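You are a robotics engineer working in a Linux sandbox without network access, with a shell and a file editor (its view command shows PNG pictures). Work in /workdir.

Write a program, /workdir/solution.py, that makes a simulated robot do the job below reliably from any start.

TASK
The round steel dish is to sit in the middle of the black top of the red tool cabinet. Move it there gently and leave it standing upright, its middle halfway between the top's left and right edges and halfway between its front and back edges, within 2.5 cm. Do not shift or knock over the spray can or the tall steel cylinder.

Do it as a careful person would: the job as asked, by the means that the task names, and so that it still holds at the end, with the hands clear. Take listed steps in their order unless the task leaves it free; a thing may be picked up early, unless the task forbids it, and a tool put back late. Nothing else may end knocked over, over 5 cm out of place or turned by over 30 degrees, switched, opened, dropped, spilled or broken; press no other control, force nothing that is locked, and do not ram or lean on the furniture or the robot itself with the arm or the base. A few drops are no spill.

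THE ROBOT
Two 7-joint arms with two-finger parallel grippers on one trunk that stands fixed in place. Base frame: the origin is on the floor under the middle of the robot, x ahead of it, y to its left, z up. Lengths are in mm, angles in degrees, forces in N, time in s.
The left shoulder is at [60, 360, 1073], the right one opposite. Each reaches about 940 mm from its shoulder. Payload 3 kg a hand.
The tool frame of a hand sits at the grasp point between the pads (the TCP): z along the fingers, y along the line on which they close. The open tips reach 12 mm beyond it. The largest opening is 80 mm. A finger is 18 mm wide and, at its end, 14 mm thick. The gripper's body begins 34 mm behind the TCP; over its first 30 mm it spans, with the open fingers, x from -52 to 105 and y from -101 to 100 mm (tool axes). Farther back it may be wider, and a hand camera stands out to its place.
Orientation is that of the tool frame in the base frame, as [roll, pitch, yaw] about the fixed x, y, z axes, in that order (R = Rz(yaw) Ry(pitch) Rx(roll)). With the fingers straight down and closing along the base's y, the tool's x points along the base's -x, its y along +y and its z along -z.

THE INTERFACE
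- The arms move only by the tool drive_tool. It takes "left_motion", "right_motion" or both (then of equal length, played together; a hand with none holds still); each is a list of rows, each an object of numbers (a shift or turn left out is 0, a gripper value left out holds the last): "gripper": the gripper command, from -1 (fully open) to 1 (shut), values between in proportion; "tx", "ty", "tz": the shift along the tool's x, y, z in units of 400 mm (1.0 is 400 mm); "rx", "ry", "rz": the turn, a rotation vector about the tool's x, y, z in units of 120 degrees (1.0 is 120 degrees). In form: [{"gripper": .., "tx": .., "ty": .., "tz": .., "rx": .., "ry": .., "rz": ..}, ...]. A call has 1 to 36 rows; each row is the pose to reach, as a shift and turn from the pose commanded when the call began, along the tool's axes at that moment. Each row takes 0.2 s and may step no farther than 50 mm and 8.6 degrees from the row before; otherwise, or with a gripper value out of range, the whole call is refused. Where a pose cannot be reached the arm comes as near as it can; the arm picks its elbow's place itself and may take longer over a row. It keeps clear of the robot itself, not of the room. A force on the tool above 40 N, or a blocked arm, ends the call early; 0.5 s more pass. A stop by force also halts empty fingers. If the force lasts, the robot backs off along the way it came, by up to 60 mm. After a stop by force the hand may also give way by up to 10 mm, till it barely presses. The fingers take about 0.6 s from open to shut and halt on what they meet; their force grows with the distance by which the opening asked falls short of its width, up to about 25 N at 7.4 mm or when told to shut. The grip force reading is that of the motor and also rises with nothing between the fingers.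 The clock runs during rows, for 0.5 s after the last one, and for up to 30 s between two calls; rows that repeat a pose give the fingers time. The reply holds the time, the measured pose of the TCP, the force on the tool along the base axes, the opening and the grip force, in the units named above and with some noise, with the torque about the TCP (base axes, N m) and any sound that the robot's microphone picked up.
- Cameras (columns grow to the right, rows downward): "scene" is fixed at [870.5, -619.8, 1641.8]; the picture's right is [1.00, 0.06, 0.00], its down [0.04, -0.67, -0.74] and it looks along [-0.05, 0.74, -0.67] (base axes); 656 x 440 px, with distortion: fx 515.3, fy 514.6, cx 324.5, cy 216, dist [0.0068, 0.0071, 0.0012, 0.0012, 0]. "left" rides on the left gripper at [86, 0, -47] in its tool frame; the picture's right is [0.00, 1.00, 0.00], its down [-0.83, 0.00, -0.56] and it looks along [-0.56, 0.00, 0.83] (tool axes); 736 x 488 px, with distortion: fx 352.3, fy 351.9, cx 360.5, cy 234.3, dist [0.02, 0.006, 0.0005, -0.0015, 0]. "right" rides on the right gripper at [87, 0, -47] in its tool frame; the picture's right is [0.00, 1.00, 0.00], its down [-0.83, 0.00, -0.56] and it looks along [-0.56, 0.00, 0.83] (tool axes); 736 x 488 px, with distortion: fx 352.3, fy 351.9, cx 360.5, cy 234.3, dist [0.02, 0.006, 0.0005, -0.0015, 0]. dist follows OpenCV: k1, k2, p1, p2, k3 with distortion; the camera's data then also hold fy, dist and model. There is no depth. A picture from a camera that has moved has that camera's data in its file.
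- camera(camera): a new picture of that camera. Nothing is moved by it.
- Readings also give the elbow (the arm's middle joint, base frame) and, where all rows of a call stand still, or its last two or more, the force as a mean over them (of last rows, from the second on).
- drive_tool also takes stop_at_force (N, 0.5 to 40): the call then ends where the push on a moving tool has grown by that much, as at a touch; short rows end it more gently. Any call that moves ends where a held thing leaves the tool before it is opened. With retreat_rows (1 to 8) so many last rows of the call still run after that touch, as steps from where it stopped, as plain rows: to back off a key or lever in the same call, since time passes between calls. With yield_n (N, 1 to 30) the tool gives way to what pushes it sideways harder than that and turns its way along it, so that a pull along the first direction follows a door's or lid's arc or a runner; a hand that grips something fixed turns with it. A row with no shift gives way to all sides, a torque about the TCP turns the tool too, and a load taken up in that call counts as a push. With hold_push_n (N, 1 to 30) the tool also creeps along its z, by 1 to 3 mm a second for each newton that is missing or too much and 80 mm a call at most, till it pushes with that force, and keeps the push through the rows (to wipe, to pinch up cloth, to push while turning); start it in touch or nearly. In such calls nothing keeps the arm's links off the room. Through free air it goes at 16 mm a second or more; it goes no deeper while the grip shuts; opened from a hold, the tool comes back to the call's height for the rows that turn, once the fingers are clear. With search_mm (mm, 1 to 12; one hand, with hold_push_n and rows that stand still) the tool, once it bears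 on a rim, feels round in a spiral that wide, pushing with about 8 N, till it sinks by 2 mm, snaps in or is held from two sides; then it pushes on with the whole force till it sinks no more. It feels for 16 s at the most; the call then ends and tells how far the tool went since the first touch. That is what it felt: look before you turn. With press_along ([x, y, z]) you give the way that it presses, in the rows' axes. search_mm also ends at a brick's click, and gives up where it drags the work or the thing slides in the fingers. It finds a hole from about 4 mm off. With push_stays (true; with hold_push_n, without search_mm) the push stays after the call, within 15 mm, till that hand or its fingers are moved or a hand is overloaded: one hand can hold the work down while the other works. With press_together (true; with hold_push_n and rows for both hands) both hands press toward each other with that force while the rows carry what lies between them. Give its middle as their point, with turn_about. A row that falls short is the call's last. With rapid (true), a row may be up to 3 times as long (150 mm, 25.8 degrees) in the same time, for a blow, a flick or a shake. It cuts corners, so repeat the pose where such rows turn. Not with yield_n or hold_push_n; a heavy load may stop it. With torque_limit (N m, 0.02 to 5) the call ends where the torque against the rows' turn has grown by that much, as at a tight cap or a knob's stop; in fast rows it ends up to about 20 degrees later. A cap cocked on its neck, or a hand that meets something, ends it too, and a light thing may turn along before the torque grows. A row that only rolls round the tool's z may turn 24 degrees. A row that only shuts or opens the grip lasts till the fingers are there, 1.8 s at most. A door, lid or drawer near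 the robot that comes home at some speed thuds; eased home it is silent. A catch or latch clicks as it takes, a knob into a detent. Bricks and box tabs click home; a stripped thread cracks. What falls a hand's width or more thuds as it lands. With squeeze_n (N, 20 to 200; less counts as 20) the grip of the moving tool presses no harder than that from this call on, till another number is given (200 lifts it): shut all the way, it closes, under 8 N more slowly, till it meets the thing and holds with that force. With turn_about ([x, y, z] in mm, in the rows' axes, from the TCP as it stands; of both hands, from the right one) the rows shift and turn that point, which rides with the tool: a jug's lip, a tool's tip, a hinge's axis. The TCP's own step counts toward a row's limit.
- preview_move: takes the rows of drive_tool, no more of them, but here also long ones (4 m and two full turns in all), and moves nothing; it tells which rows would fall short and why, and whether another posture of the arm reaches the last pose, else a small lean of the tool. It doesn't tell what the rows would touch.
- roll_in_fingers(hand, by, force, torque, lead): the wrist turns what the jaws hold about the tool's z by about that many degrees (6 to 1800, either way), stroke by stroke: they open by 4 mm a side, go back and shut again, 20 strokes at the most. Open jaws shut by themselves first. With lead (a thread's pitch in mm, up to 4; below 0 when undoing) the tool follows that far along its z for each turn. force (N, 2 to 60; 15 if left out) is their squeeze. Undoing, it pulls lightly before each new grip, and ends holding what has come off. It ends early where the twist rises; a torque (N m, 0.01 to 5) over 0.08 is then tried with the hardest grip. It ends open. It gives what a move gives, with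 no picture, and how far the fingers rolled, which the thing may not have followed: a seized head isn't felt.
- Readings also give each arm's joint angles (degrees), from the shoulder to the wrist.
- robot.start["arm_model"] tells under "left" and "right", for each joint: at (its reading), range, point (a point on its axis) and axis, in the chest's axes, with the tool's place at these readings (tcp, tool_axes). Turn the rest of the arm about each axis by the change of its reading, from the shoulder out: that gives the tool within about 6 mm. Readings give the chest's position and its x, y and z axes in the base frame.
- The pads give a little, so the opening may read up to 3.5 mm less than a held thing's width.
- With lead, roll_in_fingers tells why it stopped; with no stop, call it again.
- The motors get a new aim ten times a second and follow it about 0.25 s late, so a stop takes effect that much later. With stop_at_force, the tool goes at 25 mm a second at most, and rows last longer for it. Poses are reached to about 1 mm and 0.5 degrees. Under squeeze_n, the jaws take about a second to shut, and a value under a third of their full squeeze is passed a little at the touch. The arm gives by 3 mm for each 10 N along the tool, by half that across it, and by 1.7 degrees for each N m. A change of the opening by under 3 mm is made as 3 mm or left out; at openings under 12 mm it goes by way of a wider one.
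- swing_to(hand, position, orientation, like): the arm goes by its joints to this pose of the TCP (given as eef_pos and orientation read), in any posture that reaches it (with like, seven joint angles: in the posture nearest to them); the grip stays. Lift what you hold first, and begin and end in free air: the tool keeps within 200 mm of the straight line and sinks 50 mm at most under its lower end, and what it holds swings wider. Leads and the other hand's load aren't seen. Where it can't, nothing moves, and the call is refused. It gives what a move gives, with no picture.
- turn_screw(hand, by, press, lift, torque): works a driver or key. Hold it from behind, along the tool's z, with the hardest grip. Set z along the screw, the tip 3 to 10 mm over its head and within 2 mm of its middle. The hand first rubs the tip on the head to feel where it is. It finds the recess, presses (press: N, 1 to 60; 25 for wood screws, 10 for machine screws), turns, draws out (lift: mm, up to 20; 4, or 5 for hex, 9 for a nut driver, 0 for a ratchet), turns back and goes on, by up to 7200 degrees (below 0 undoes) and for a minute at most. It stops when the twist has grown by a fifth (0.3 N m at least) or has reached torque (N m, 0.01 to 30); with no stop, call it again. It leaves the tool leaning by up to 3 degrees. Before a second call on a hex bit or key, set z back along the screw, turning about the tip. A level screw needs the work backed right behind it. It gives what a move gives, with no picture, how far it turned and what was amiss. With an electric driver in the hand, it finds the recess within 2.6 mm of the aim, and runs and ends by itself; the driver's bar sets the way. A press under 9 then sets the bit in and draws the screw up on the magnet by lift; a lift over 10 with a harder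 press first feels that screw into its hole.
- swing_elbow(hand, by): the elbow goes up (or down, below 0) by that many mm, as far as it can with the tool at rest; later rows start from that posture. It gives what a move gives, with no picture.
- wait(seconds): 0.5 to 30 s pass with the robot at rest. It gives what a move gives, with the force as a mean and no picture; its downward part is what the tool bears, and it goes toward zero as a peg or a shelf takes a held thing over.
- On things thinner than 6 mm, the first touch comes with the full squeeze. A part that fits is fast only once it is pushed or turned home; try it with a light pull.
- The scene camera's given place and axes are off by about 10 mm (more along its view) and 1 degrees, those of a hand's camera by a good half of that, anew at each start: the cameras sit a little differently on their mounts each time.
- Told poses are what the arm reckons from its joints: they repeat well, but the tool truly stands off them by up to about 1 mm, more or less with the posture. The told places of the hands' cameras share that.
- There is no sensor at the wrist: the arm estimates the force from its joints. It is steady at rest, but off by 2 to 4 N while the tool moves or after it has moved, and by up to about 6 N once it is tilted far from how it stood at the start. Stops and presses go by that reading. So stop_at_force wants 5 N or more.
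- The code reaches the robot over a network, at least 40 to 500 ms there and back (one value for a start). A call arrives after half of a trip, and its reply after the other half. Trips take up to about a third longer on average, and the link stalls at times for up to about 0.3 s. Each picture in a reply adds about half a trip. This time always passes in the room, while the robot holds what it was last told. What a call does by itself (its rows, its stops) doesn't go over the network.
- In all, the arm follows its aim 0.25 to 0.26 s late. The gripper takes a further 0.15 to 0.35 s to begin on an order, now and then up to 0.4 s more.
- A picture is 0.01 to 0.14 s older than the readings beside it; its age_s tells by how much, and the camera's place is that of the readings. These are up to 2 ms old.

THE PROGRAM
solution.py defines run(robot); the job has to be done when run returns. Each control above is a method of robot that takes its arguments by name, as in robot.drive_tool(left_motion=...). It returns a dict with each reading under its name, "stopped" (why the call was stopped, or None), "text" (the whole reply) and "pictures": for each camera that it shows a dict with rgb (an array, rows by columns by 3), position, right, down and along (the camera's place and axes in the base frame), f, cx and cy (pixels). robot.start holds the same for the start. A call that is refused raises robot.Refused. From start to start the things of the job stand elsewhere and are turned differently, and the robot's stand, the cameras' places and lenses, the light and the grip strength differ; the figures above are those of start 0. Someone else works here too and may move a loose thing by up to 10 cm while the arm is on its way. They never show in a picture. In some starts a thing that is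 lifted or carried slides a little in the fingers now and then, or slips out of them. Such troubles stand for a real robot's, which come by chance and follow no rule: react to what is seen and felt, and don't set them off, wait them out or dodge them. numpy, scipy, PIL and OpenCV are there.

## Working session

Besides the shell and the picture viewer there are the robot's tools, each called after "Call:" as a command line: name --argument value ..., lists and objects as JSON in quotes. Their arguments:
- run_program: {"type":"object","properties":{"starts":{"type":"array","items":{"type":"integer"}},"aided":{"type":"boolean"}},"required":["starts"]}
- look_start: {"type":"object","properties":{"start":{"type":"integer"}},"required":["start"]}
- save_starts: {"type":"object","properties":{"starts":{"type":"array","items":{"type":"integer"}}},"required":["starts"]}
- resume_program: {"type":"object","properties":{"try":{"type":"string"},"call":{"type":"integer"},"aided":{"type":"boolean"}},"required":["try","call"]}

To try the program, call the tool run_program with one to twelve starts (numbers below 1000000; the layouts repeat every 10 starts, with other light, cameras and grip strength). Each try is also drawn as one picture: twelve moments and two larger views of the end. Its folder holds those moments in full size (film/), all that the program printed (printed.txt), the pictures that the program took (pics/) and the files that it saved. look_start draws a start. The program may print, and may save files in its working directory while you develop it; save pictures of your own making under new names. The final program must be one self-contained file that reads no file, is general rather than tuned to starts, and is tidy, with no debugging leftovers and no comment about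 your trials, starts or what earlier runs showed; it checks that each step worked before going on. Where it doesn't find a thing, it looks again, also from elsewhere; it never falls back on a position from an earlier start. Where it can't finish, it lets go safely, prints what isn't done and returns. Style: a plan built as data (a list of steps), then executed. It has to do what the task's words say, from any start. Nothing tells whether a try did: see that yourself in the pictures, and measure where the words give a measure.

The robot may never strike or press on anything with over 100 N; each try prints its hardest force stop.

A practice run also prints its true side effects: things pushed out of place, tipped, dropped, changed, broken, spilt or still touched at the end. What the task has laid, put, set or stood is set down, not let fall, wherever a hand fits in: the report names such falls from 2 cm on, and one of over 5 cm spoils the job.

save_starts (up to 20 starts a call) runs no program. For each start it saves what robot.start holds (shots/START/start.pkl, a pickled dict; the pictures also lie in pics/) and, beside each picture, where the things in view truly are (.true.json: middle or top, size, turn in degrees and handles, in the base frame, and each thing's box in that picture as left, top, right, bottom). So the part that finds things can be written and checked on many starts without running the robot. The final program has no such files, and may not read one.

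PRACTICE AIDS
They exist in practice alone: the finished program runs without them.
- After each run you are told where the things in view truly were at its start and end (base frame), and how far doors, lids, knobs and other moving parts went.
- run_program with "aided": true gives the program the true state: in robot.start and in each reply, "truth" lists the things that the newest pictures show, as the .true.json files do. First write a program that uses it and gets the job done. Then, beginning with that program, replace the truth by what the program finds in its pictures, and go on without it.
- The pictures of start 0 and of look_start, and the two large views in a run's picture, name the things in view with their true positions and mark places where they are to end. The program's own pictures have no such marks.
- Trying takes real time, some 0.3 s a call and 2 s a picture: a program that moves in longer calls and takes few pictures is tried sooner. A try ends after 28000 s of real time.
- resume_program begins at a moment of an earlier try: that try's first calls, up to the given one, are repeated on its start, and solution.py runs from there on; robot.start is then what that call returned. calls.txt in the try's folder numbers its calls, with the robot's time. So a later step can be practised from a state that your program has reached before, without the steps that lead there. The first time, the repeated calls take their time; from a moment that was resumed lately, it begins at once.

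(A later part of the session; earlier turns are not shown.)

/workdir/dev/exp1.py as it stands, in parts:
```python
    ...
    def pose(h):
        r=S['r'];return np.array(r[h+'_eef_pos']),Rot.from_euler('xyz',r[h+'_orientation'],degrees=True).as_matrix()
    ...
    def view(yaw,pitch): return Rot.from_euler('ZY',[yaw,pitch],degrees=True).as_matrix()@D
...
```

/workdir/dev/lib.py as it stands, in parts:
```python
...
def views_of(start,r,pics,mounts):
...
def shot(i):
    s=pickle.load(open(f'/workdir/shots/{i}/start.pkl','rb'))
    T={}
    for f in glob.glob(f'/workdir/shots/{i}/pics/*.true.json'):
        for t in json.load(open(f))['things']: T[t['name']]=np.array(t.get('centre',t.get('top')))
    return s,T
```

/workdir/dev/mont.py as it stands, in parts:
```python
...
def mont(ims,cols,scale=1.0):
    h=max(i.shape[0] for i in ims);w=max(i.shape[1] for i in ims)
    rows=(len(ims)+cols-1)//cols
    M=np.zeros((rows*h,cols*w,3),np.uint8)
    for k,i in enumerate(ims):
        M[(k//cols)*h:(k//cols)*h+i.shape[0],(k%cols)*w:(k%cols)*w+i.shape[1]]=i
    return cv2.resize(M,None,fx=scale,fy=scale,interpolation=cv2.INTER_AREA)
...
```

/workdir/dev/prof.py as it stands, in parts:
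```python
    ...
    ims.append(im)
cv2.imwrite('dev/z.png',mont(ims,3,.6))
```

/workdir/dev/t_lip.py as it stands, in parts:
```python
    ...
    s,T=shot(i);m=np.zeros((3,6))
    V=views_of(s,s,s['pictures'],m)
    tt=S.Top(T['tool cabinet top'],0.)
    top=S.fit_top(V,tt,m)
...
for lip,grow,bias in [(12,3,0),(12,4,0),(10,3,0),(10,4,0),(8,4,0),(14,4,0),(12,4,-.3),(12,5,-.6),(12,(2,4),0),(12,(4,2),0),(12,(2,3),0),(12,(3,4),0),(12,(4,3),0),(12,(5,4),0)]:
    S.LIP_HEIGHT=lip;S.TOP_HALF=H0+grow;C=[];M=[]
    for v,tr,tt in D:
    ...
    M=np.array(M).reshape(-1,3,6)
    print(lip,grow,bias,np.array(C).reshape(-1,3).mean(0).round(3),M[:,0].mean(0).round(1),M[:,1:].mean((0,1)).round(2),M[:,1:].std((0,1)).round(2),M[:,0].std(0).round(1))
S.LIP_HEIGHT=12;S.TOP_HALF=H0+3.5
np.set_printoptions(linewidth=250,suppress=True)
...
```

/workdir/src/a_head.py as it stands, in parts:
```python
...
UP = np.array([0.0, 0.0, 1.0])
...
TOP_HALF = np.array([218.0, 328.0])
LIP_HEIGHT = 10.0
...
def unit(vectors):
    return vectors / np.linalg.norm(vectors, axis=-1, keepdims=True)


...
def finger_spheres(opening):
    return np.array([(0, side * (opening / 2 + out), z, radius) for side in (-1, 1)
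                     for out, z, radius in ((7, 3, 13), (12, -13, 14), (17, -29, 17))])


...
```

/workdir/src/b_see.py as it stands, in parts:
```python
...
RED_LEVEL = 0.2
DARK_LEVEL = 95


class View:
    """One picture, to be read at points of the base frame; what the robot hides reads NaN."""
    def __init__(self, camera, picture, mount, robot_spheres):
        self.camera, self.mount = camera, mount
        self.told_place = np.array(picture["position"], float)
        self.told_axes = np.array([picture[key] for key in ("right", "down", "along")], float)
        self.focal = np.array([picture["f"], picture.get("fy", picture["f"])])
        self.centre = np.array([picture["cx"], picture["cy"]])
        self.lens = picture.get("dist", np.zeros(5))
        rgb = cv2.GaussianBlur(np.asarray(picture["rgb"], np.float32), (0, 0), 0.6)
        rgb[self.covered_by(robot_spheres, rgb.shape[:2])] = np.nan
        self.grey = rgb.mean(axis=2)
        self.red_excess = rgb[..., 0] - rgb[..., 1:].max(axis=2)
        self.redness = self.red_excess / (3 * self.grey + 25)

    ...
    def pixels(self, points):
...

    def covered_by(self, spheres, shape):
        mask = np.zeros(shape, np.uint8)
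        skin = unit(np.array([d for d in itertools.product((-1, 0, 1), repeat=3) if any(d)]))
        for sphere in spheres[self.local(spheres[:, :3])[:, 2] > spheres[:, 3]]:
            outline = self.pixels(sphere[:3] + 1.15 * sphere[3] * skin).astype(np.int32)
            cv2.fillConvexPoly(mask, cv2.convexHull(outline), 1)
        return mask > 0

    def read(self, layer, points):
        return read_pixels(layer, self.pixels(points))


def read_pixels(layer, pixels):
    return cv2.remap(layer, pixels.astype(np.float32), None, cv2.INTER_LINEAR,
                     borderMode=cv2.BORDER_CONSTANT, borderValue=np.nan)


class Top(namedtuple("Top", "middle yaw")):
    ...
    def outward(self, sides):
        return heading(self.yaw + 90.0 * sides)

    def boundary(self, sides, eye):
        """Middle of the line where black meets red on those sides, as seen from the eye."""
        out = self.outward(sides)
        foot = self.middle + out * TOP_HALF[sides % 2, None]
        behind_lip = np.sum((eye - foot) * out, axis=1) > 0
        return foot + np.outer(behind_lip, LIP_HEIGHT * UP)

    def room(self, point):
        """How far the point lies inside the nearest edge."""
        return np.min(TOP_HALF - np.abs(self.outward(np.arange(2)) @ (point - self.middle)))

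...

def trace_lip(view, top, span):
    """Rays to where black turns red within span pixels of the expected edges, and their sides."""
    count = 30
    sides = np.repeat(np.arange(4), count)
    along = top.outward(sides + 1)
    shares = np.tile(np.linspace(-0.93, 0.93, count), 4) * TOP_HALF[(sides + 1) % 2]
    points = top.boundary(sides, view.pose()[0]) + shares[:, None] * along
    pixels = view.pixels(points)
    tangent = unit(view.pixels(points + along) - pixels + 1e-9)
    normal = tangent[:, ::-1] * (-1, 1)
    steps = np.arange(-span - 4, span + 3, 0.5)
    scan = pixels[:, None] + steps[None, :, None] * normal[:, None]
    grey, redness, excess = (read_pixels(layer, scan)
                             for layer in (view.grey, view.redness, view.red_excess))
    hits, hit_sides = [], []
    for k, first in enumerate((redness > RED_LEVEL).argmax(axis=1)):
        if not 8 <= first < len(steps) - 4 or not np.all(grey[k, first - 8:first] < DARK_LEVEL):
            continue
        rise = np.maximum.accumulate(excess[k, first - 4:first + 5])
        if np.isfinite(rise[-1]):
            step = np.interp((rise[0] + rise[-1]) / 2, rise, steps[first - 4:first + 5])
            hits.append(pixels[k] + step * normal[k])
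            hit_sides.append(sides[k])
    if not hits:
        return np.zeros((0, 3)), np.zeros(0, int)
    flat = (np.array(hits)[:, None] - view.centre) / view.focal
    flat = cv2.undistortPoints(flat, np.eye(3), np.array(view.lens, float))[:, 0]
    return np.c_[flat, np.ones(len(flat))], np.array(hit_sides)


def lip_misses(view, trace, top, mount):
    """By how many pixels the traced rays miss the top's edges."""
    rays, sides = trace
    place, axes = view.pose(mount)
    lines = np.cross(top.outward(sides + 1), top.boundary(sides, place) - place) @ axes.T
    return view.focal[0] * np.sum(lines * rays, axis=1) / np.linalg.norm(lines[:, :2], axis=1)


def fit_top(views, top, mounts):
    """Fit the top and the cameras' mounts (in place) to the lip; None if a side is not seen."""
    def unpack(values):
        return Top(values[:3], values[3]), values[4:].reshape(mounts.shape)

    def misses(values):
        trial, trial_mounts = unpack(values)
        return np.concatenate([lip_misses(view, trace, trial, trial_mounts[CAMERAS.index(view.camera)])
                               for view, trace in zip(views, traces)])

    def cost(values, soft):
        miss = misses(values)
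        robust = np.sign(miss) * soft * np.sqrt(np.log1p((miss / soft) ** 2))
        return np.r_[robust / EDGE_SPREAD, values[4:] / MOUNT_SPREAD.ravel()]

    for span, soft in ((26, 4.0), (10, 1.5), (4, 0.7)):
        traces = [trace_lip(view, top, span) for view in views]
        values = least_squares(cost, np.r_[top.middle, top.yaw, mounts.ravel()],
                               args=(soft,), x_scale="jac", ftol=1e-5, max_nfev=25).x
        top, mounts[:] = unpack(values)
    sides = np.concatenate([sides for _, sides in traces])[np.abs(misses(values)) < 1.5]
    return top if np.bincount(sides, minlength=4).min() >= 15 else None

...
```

```bash
cd /workdir; sed -i 's/^TOP_HALF = .*/TOP_HALF = np.array([221.5, 331.5])/; s/^LIP_HEIGHT = .*/LIP_HEIGHT = 12.0/' src/a_head.py; cat > dev/t_lip2.py <<'E'
from dev.lib import *
from dev.mont import mont
import cv2
from scipy.optimize import least_squares
np.set_printoptions(linewidth=250,suppress=True)
ims=[]
for i in range(24):
    s,T=shot(i);m=np.zeros((3,6))
    V=views_of(s,s,s['pictures'],m)
    tt=S.Top(T['tool cabinet top'],0.)
    top=S.fit_top(V,tt,m)
    v=V[2];tr=S.trace_lip(v,top,8)
    sp=S.MOUNT_SPREAD[1]
    r=least_squares(lambda m:np.r_[S.lip_misses(v,tr,tt,m),.3*m/sp],v.mount.copy(),loss='cauchy',f_scale=.7)
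    print(i,v.camera,r.cost.round(1),r.x.round(1),v.told_place-tt.middle)
    if r.cost>4:
        im=s['pictures']['left']['rgb'][:,:,::-1];im=(255*(im/255.)**.6).astype(np.uint8).copy()
        im[np.isnan(v.grey)]//=2
        pl,ax=v.pose();px=v.pixels(pl+100*tr[0]@ax)
        for p,e in zip(px,r.fun): cv2.circle(im,tuple(p.round().astype(int)),1+int(abs(e)*3),(0,255,0) if e>0 else (255,255,0),1)
        cv2.putText(im,str(i),(10,40),0,1.3,(0,255,0),2);ims.append(im)
cv2.imwrite('dev/z.png',mont(ims[:6],2))
E
python3 -m dev.t_lip2
```

```text
0 left 7.8 [ 3.7  6.5  3.7 -0.3  0.3 -0.6] [-387.7  152.4  345.4]
1 left 1.5 [ 0.9 -6.7  3.6 -0.4 -0.1 -0.2] [-395.9  156.6  314.5]
2 left 3.2 [ 7.1 -5.9 17.   0.8 -1.   0.3] [-392.8  154.6  285.2]
3 left 7.8 [ 1.1  4.4  2.2 -0.   0.4 -0.4] [-288.3  133.4  289. ]
4 left 4.7 [ 6.5  0.  -1.7 -0.2 -0.3 -0.5] [-421.8  181.   354.7]
5 left 6.7 [-0.3  1.4  9.3 -0.6 -0.4 -0. ] [-395.7  130.4  275.6]
6 left 5.7 [ 8.3  1.8 15.4  0.5  0.1 -0.2] [-451.7  131.3  302.7]
7 left 5.2 [-2.4  3.6  1.4 -0.3 -0.2  0.2] [-462.1   21.6  328.6]
8 left 3.2 [ 7.8  0.7  5.2 -0.  -0.4 -0.3] [-470.8   75.8  328.4]
9 left 7.9 [  6.  -10.4  -3.7   1.1   0.    0.3] [-274.1  128.6  300.3]
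10 left 7.1 [-10.7   3.1   3.2   0.7   0.2  -0.3] [-309.3  167.   363. ]
11 left 1.1 [ 8.6  1.6 -2.4 -0.1  0.7  0.1] [-262.5  145.7  343.1]
12 left 6.6 [-2.5 -7.2 -0.8  0.7 -0.1  0.1] [-324.8  149.1  318.5]
13 left 3.7 [ 3.4  0.9  4.6  0.3 -0.   1.1] [-373.9   99.6  336.8]
14 left 4.1 [ 1.9 -4.5 12.1 -0.   0.3  0.4] [-332.2  220.5  354.1]
15 left 5.3 [10.4  0.1 12.5  0.5 -0.3 -0.2] [-445.5   90.5  344.9]
16 left 3.1 [ 0.3  4.1 -5.9  0.5  0.4 -0. ] [-311.7  177.1  350.1]
17 left 4.3 [ 0.4  4.2  2.4  0.6  0.5 -0.2] [-503.4   98.6  265.7]
18 left 6.7 [ 4.   1.3 19.   0.1 -0.8  0.1] [-382.6  115.   274. ]
19 left 9.8 [ 6.3 -2.5 -1.7 -0.1  0.2 -0.3] [-342.3  137.4  335. ]
20 left 8.0 [ 0.6 -1.8 -6.8  0.7 -0.3 -0.3] [-361.4  164.6  354.1]
21 left 4.3 [-0.7 -1.  -4.3  0.9  0.6 -0. ] [-389.2  177.5  352.6]
22 left 2.2 [ 1.1 -1.   7.3 -0.1 -0.8 -0.2] [-389.3  128.7  287.5]
23 left 6.4 [ 1.1 -0.7  4.3  0.2 -0.6  0.4] [-390.8   77.8  278.9]
```

View /workdir/dev/z.png

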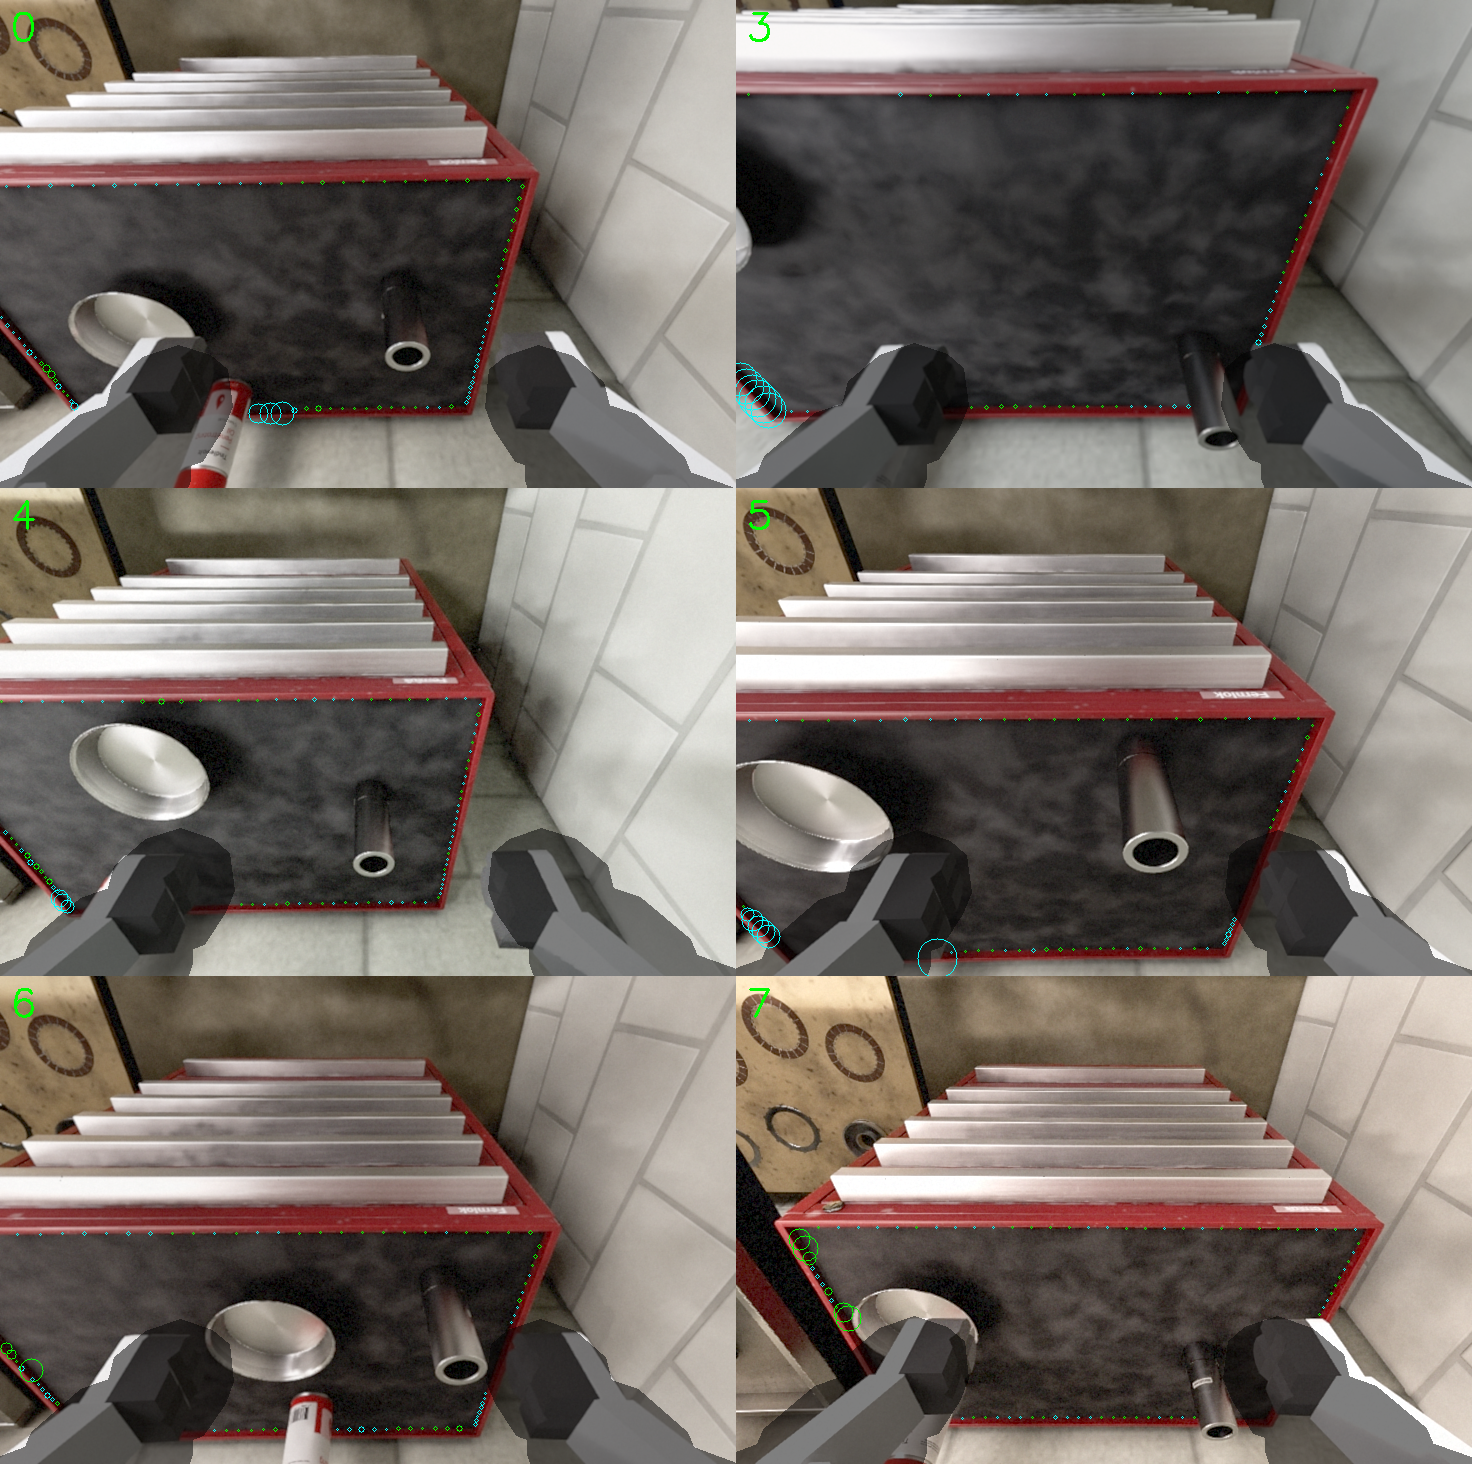

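```bash
cd /workdir; python3 - <<'E'
import re
a=open('src/a_head.py').read()
a=a.replace("LIP_HEIGHT = 12.0","LIP_HEIGHT = 12.0\nLIP_WIDTH = 8.0").replace("((7, 3, 13), (12, -13, 14), (17, -29, 17))","((8, 1, 13), (15, -13, 14), (21, -28, 17))")
open('src/a_head.py','w').write(a)
b=open('src/b_see.py').read()
old=b[b.index("    def boundary"):b.index("    def room")]
b=b.replace(old,'''    def crest(self, sides, eye):
        """Middle of the lip's outline on those sides: its upper edge that is farther from the eye."""
        out, half = self.outward(sides), TOP_HALF[sides % 2]
        eye_inside = out @ (eye - self.middle) < half
        points = self.middle + out * (half + LIP_WIDTH * eye_inside)[:, None] + LIP_HEIGHT * UP
        return points, eye_inside

''')
old=b[b.index("def trace_lip"):b.index("def fit_top")]
b=b.replace(old,'''def trace_lip(view, top, span):
    """Find the lip's outline within span pixels of where it is expected."""
    count = 30
    sides = np.repeat(np.arange(4), count)
    outer = top.outward(sides) @ (view.pose()[0] - top.middle) < TOP_HALF[sides % 2]
    along = top.outward(sides + 1)
    shares = np.tile(np.linspace(-0.93, 0.93, count), 4) * TOP_HALF[(sides + 1) % 2]
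    points = top.crest(sides, outer) + shares[:, None] * along
    pixels = view.pixels(points)
    normal = unit(view.pixels(points + along) - pixels + 1e-9)[:, ::-1] * (-1, 1)
    steps = np.arange(-span - 30, span + 3, 0.5)
    scan = pixels[:, None] + steps[None, :, None] * normal[:, None]
    grey, redness, excess = (read_pixels(layer, scan)
                             for layer in (view.grey, view.redness, view.red_excess))
    offsets = np.full(len(sides), np.nan)
    for k, red in enumerate(redness > RED_LEVEL):
        first = red.argmax()
        edge = first + red[first:].argmin() if outer[k] else first
        if first >= 8 and edge < len(steps) - 4 and np.all(grey[k, first - 8:first] < DARK_LEVEL):
            rising = np.arange(edge - 4, edge + 4)[::-1 if outer[k] else 1]
            rise = np.maximum.accumulate(excess[k, rising])
            offsets[k] = np.interp((rise[0] + rise[-1]) / 2, rise, steps[rising])
    found = np.abs(offsets) <= span
    rays = view.rays(pixels + np.where(found, offsets, 0)[:, None] * normal)
    return Trace(rays[found], sides[found], outer[found])


def lip_misses(view, trace, top, mount):
    """By how many pixels the traced rays miss the lip of that top."""
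    place, axes = view.pose(mount)
    crest = top.crest(trace.sides, trace.outer)
    lines = np.cross(top.outward(trace.sides + 1), crest - place) @ axes.T
    return view.focal[0] * np.sum(lines * trace.rays, axis=1) / np.linalg.norm(lines[:, :2], axis=1)


''')
old=b[b.index("    def crest"):b.index("    def room")]
b=b.replace(old,'''    def crest(self, sides, outer):
        """Middle of the lip's outer or inner upper edge on those sides."""
        reach = TOP_HALF[sides % 2] + LIP_WIDTH * outer
        return self.middle + self.outward(sides) * reach[:, None] + LIP_HEIGHT * UP

''')
b=b.replace('''    def covered_by(''','''    def rays(self, pixels):
        flat = (pixels[:, None] - self.centre) / self.focal
        return np.c_[cv2.undistortPoints(flat, np.eye(3), self.lens)[:, 0], np.ones(len(flat))]

    def covered_by(''').replace('picture.get("dist", np.zeros(5))','np.array(picture.get("dist", np.zeros(5)), float)')
b=b.replace("DARK_LEVEL = 95\n",'DARK_LEVEL = 95\n\nTrace = namedtuple("Trace", "rays sides outer")\n').replace("[sides for _, sides in traces]","[trace.sides for trace in traces]")
open('src/b_see.py','w').write(b)
E
sed -i 's/^for lip,grow,bias in .*/for lip,grow,bias,w in [(12,0,0,8),(12,0,0,7),(12,0,0,9),(12,1,0,7),(12,1,0,6),(12,-1,0,9),(12,-1,0,8),(12,2,0,6),(10,0,0,8),(14,0,0,8)]:/; s/S.LIP_HEIGHT=lip;/S.LIP_HEIGHT=lip;S.LIP_WIDTH=w;/; s/print(lip,grow,bias/print(lip,grow,w/; s/S.TOP_HALF=H0+3.5/S.TOP_HALF=H0;S.LIP_WIDTH=8/' dev/t_lip.py; python3 -m dev.t_lip
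```

```text
12 0 8 [2.496 2.113 2.243] [-1.2  3.7 -0.3 -0.2 -0.2 -0.1] [ 0.62  0.09 -1.19  0.21  0.01  0.03] [3.32 3.49 6.66 0.41 0.38 0.38] [ 8.3  9.9 11.6  0.6  0.8  0.6]
12 0 7 [2.856 2.112 2.224] [-1.1  6.8  3.2 -0.3 -0.2 -0.1] [ 0.65 -0.09 -0.36  0.21  0.01  0.03] [3.44 3.49 6.7  0.41 0.38 0.38] [ 8.3  9.9 11.8  0.6  0.8  0.6]
12 0 9 [2.318 2.116 2.276] [-1.3  0.7 -3.8 -0.1 -0.2 -0.1] [ 0.58  0.27 -2.03  0.2   0.01  0.03] [3.31 3.49 6.65 0.41 0.38 0.38] [ 8.4 10.  11.5  0.7  0.7  0.6]
12 1 7 [2.662 2.107 2.234] [-1.3  5.5 -1.1 -0.3 -0.2 -0.1] [ 0.32 -0.9  -2.    0.25 -0.    0.03] [3.39 3.46 6.78 0.4  0.38 0.38] [ 8.4  9.9 11.7  0.6  0.8  0.6]
12 1 6 [3.105 2.108 2.254] [-1.2  8.5  2.4 -0.4 -0.2 -0.1] [ 0.35 -1.08 -1.17  0.25 -0.    0.03] [3.54 3.48 6.82 0.4  0.38 0.38] [ 8.4 10.  11.9  0.6  0.8  0.6]
12 -1 9 [2.378 2.13  2.371] [-1.2  1.9  0.5 -0.1 -0.2 -0.1] [ 0.92  1.08 -0.38  0.17  0.02  0.04] [3.32 3.58 6.59 0.42 0.38 0.38] [ 8.3  9.9 11.5  0.7  0.7  0.6]
12 -1 8 [2.648 2.129 2.315] [-1.1  5.   4.  -0.3 -0.2 -0.1] [0.95 0.9  0.45 0.17 0.01 0.04] [3.41 3.57 6.62 0.42 0.38 0.38] [ 8.3  9.8 11.7  0.6  0.8  0.6]
12 2 6 [2.874 2.115 2.341] [-1.3  7.3 -2.  -0.3 -0.2 -0.1] [ 0.02 -1.88 -2.82  0.29 -0.01  0.02] [3.54 3.48 6.93 0.39 0.38 0.38] [ 8.5 10.  11.9  0.6  0.8  0.6]
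10 0 8 [2.501 2.115 2.24 ] [-1.2  5.   1.1 -0.2 -0.2 -0.1] [ 0.6  -0.78  0.15  0.18  0.01  0.03] [3.33 3.49 6.72 0.41 0.38 0.38] [ 8.3  9.9 11.6  0.6  0.8  0.6]
14 0 8 [2.492 2.116 2.254] [-1.2  2.4 -1.8 -0.2 -0.2 -0.1] [ 0.63  0.96 -2.53  0.24  0.01  0.03] [3.31 3.51 6.64 0.42 0.38 0.38] [ 8.3  9.9 11.6  0.6  0.8  0.6]
scene [ 5.2  7.6  0.8  0.2  1.2 -0.5]
   0 [ 0.1  0.1  0.2  0.1  0.1  0.1  0.1  0.1  0.  -0.  -0.3 -0.3 -0.4 -0.   0.1 -0.3 -0.3 -0.4 -0.3 -0.3 -0.3 -0.1  0.5]
   1 [ 0.3  0.3  0.3 -0.  -0.4 -0.1 -0.1  0.1  0.2  0.1  0.2  0.2  0.   0.1  0.   0.1  0.1 -0.   0.1 -0.   0.  -0.1 -0.2 -0.  -0.1]
   2 [-0.4 -0.2 -0.3 -0.1 -0.2 -0.1 -0.2 -0.1 -0.1 -0.  -0.  -0.   0.   0.   0.   0.1 -0.2  0.1  0.1 -0.1 -0.1 -0.   0.  -0.   0.   0.1  0.1  0.1]
   3 [-0.   0.3 -0.1 -0.4 -0.  -0.  -0.  -0.1 -0.  -0.  -0.  -0.  -0.  -0.   0.   0.  -0.   0.   0.1  0.   0.   0.  -0.   0.   0.4  0.4  0.1  0.   0. ]
right [ 3.  -2.3 -0.8  0.1  0.8  0.9]
   0 [ 0.1 -0.2 -0.1 -0.   0.2  0.3  2.7 -0.3 -0.1]
   1 []
   2 [-0.3 -0.3  0.3 -0.   0.4  0.4  0.1 -0.2 -0.2 -0.2  0.2  0.1  0.2 -0.1 -0.1 -0.1 -0. ]
   3 [ 1.2  0.2  0.2  0.1  0.1 -0.1 -0.2 -0.5 -0.2 -0.4 -0.5 -0.6 -0.2  0.  -0.1 -0.1  0.4  0.1  0.3  0.2  0.1  0.1 -0.2  0.1  0.1  0.   0.1  0.   0.1]
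left [  1.8  -1.3 -11.9   0.1   0.2   0.4]
   0 [ 0.  -0.1 -0.4 -0.1  0.3  0.2 -0.1 -0.2 -0.2 -0.1  0.   0.2  0.1 -0.5  0.2 -0.3  0.1  0.   0.1  0.1]
   1 [ 0.4  0.4  0.4  0.2  0.3  0.3 -0.1  0.   0.3 -0.8 -0.4 -0.8 -1.1 -1.  -0.9 -0.4 -0.1 -0.2 -0.1 -0.   0.4  0.7  0.8]
   2 [-0.  -0.4 -0.1  0.1  0.4  0.1  0.1 -0.   0.   0.1  0.1  0.1  0.1 -0.2 -0.5 -0.6  0.2]
   3 [-1.8 -0.4  0.1  0.2  0.4  0.4]
scene [-19.1  -3.3  -8.4  -0.3  -0.1  -0.7]
   0 [ 0.2  0.1 -0.4  0.1 -0.4 -0.1 -0.   0.1 -0.1 -0.2 -0.  -0.1  0.1  0.1  0.1  0.1  0.2  0.2  0.3]
   1 [-0.  -0.4 -0.3 -0.2 -0.1  0.  -0.2 -0.3 -0.2  0.   0.  -0.1 -0.   0.1  0.3  0.3  0.2  0.3  0.3  0.2 -0.2]
   2 [ 0.2 -0.1  0.  -0.   0.1  0.1  0.  -0.2  0.1 -0.   0.1  0.   0.1 -0.2  0.1  0.   0.1 -0.2  0.1  0.1  0.1 -0.2  0.1 -0.1  0.2 -0.1 -0.  -0.  -0. ]
   3 [ 0.4 -0.  -0.   0.1  0.   0.1  0.   0.1 -0.  -0.   0.   0.   0.4  0.1 -0.2  0.1  0.1 -1.  -0.3 -0.2  0.2  0.1 -0.3 -0.2]
right [-8.5  2.9  5.3  0.6 -0.4  0.3]
   0 [ 0.1  0.2 -0.1 -0.2 -0.1  0.2 -0.1 -0.1  0.1 -0.1 -0.1  0.   0.1  0.1]
   1 []
   2 [-0.2 -0.1  0.3  0.3 -0.1  0.3 -0.  -0.1 -0.  -0.   0.1  0.1  0.1  0.1 -0.3 -0.2]
   3 [ 3.3  1.4 -1.5 -1.8 -1.5 -0.2  0.5  0.1  0.5  0.4  0.1  0.1 -0.2 -0.2 -0.6 -1.3 -1.3 -0.3  0.8  0.   0.   0.  -0.   0.1 -0.2  0.1  0.   0.1  0.4  0.3]
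left [-6.   2.4  1.9  0.9  0.9 -0. ]
   0 [-0.1 -0.1 -0.3  0.2  0.1 -0.  -0.3 -0.4  0.1  0.   0.1  0.5 -0.5 -0.4 -0.3 -0.1  0.1  0.1  0.1  0.4]
   1 [-0.  -0.1 -0.1  0.  -0.1  0.  -0.  -0.1  0.   0.1  0.3  0.4  0.3  0.4  0.1  0.1  0.1  0.2  0.2 -0.1 -0.4 -0.4 -0.7 -0.3 -0.3 -0.3 -0.3  0.4  0.7  1.4]
   2 [-0.  -0.  -0.1 -0.1 -0.1  0.   0.   0.4  0.1  0.  -0.   0.   0.1  0.4  0.1  0.1 -0.2 -0.2 -0.  -0.2 -0.2  0.  -0.2  0.1]
   3 [ 0.1  0.1 -0.3 -0.3 -0.4 -0.4 -0.1  0.6  0.7  0.7  0.7]
```

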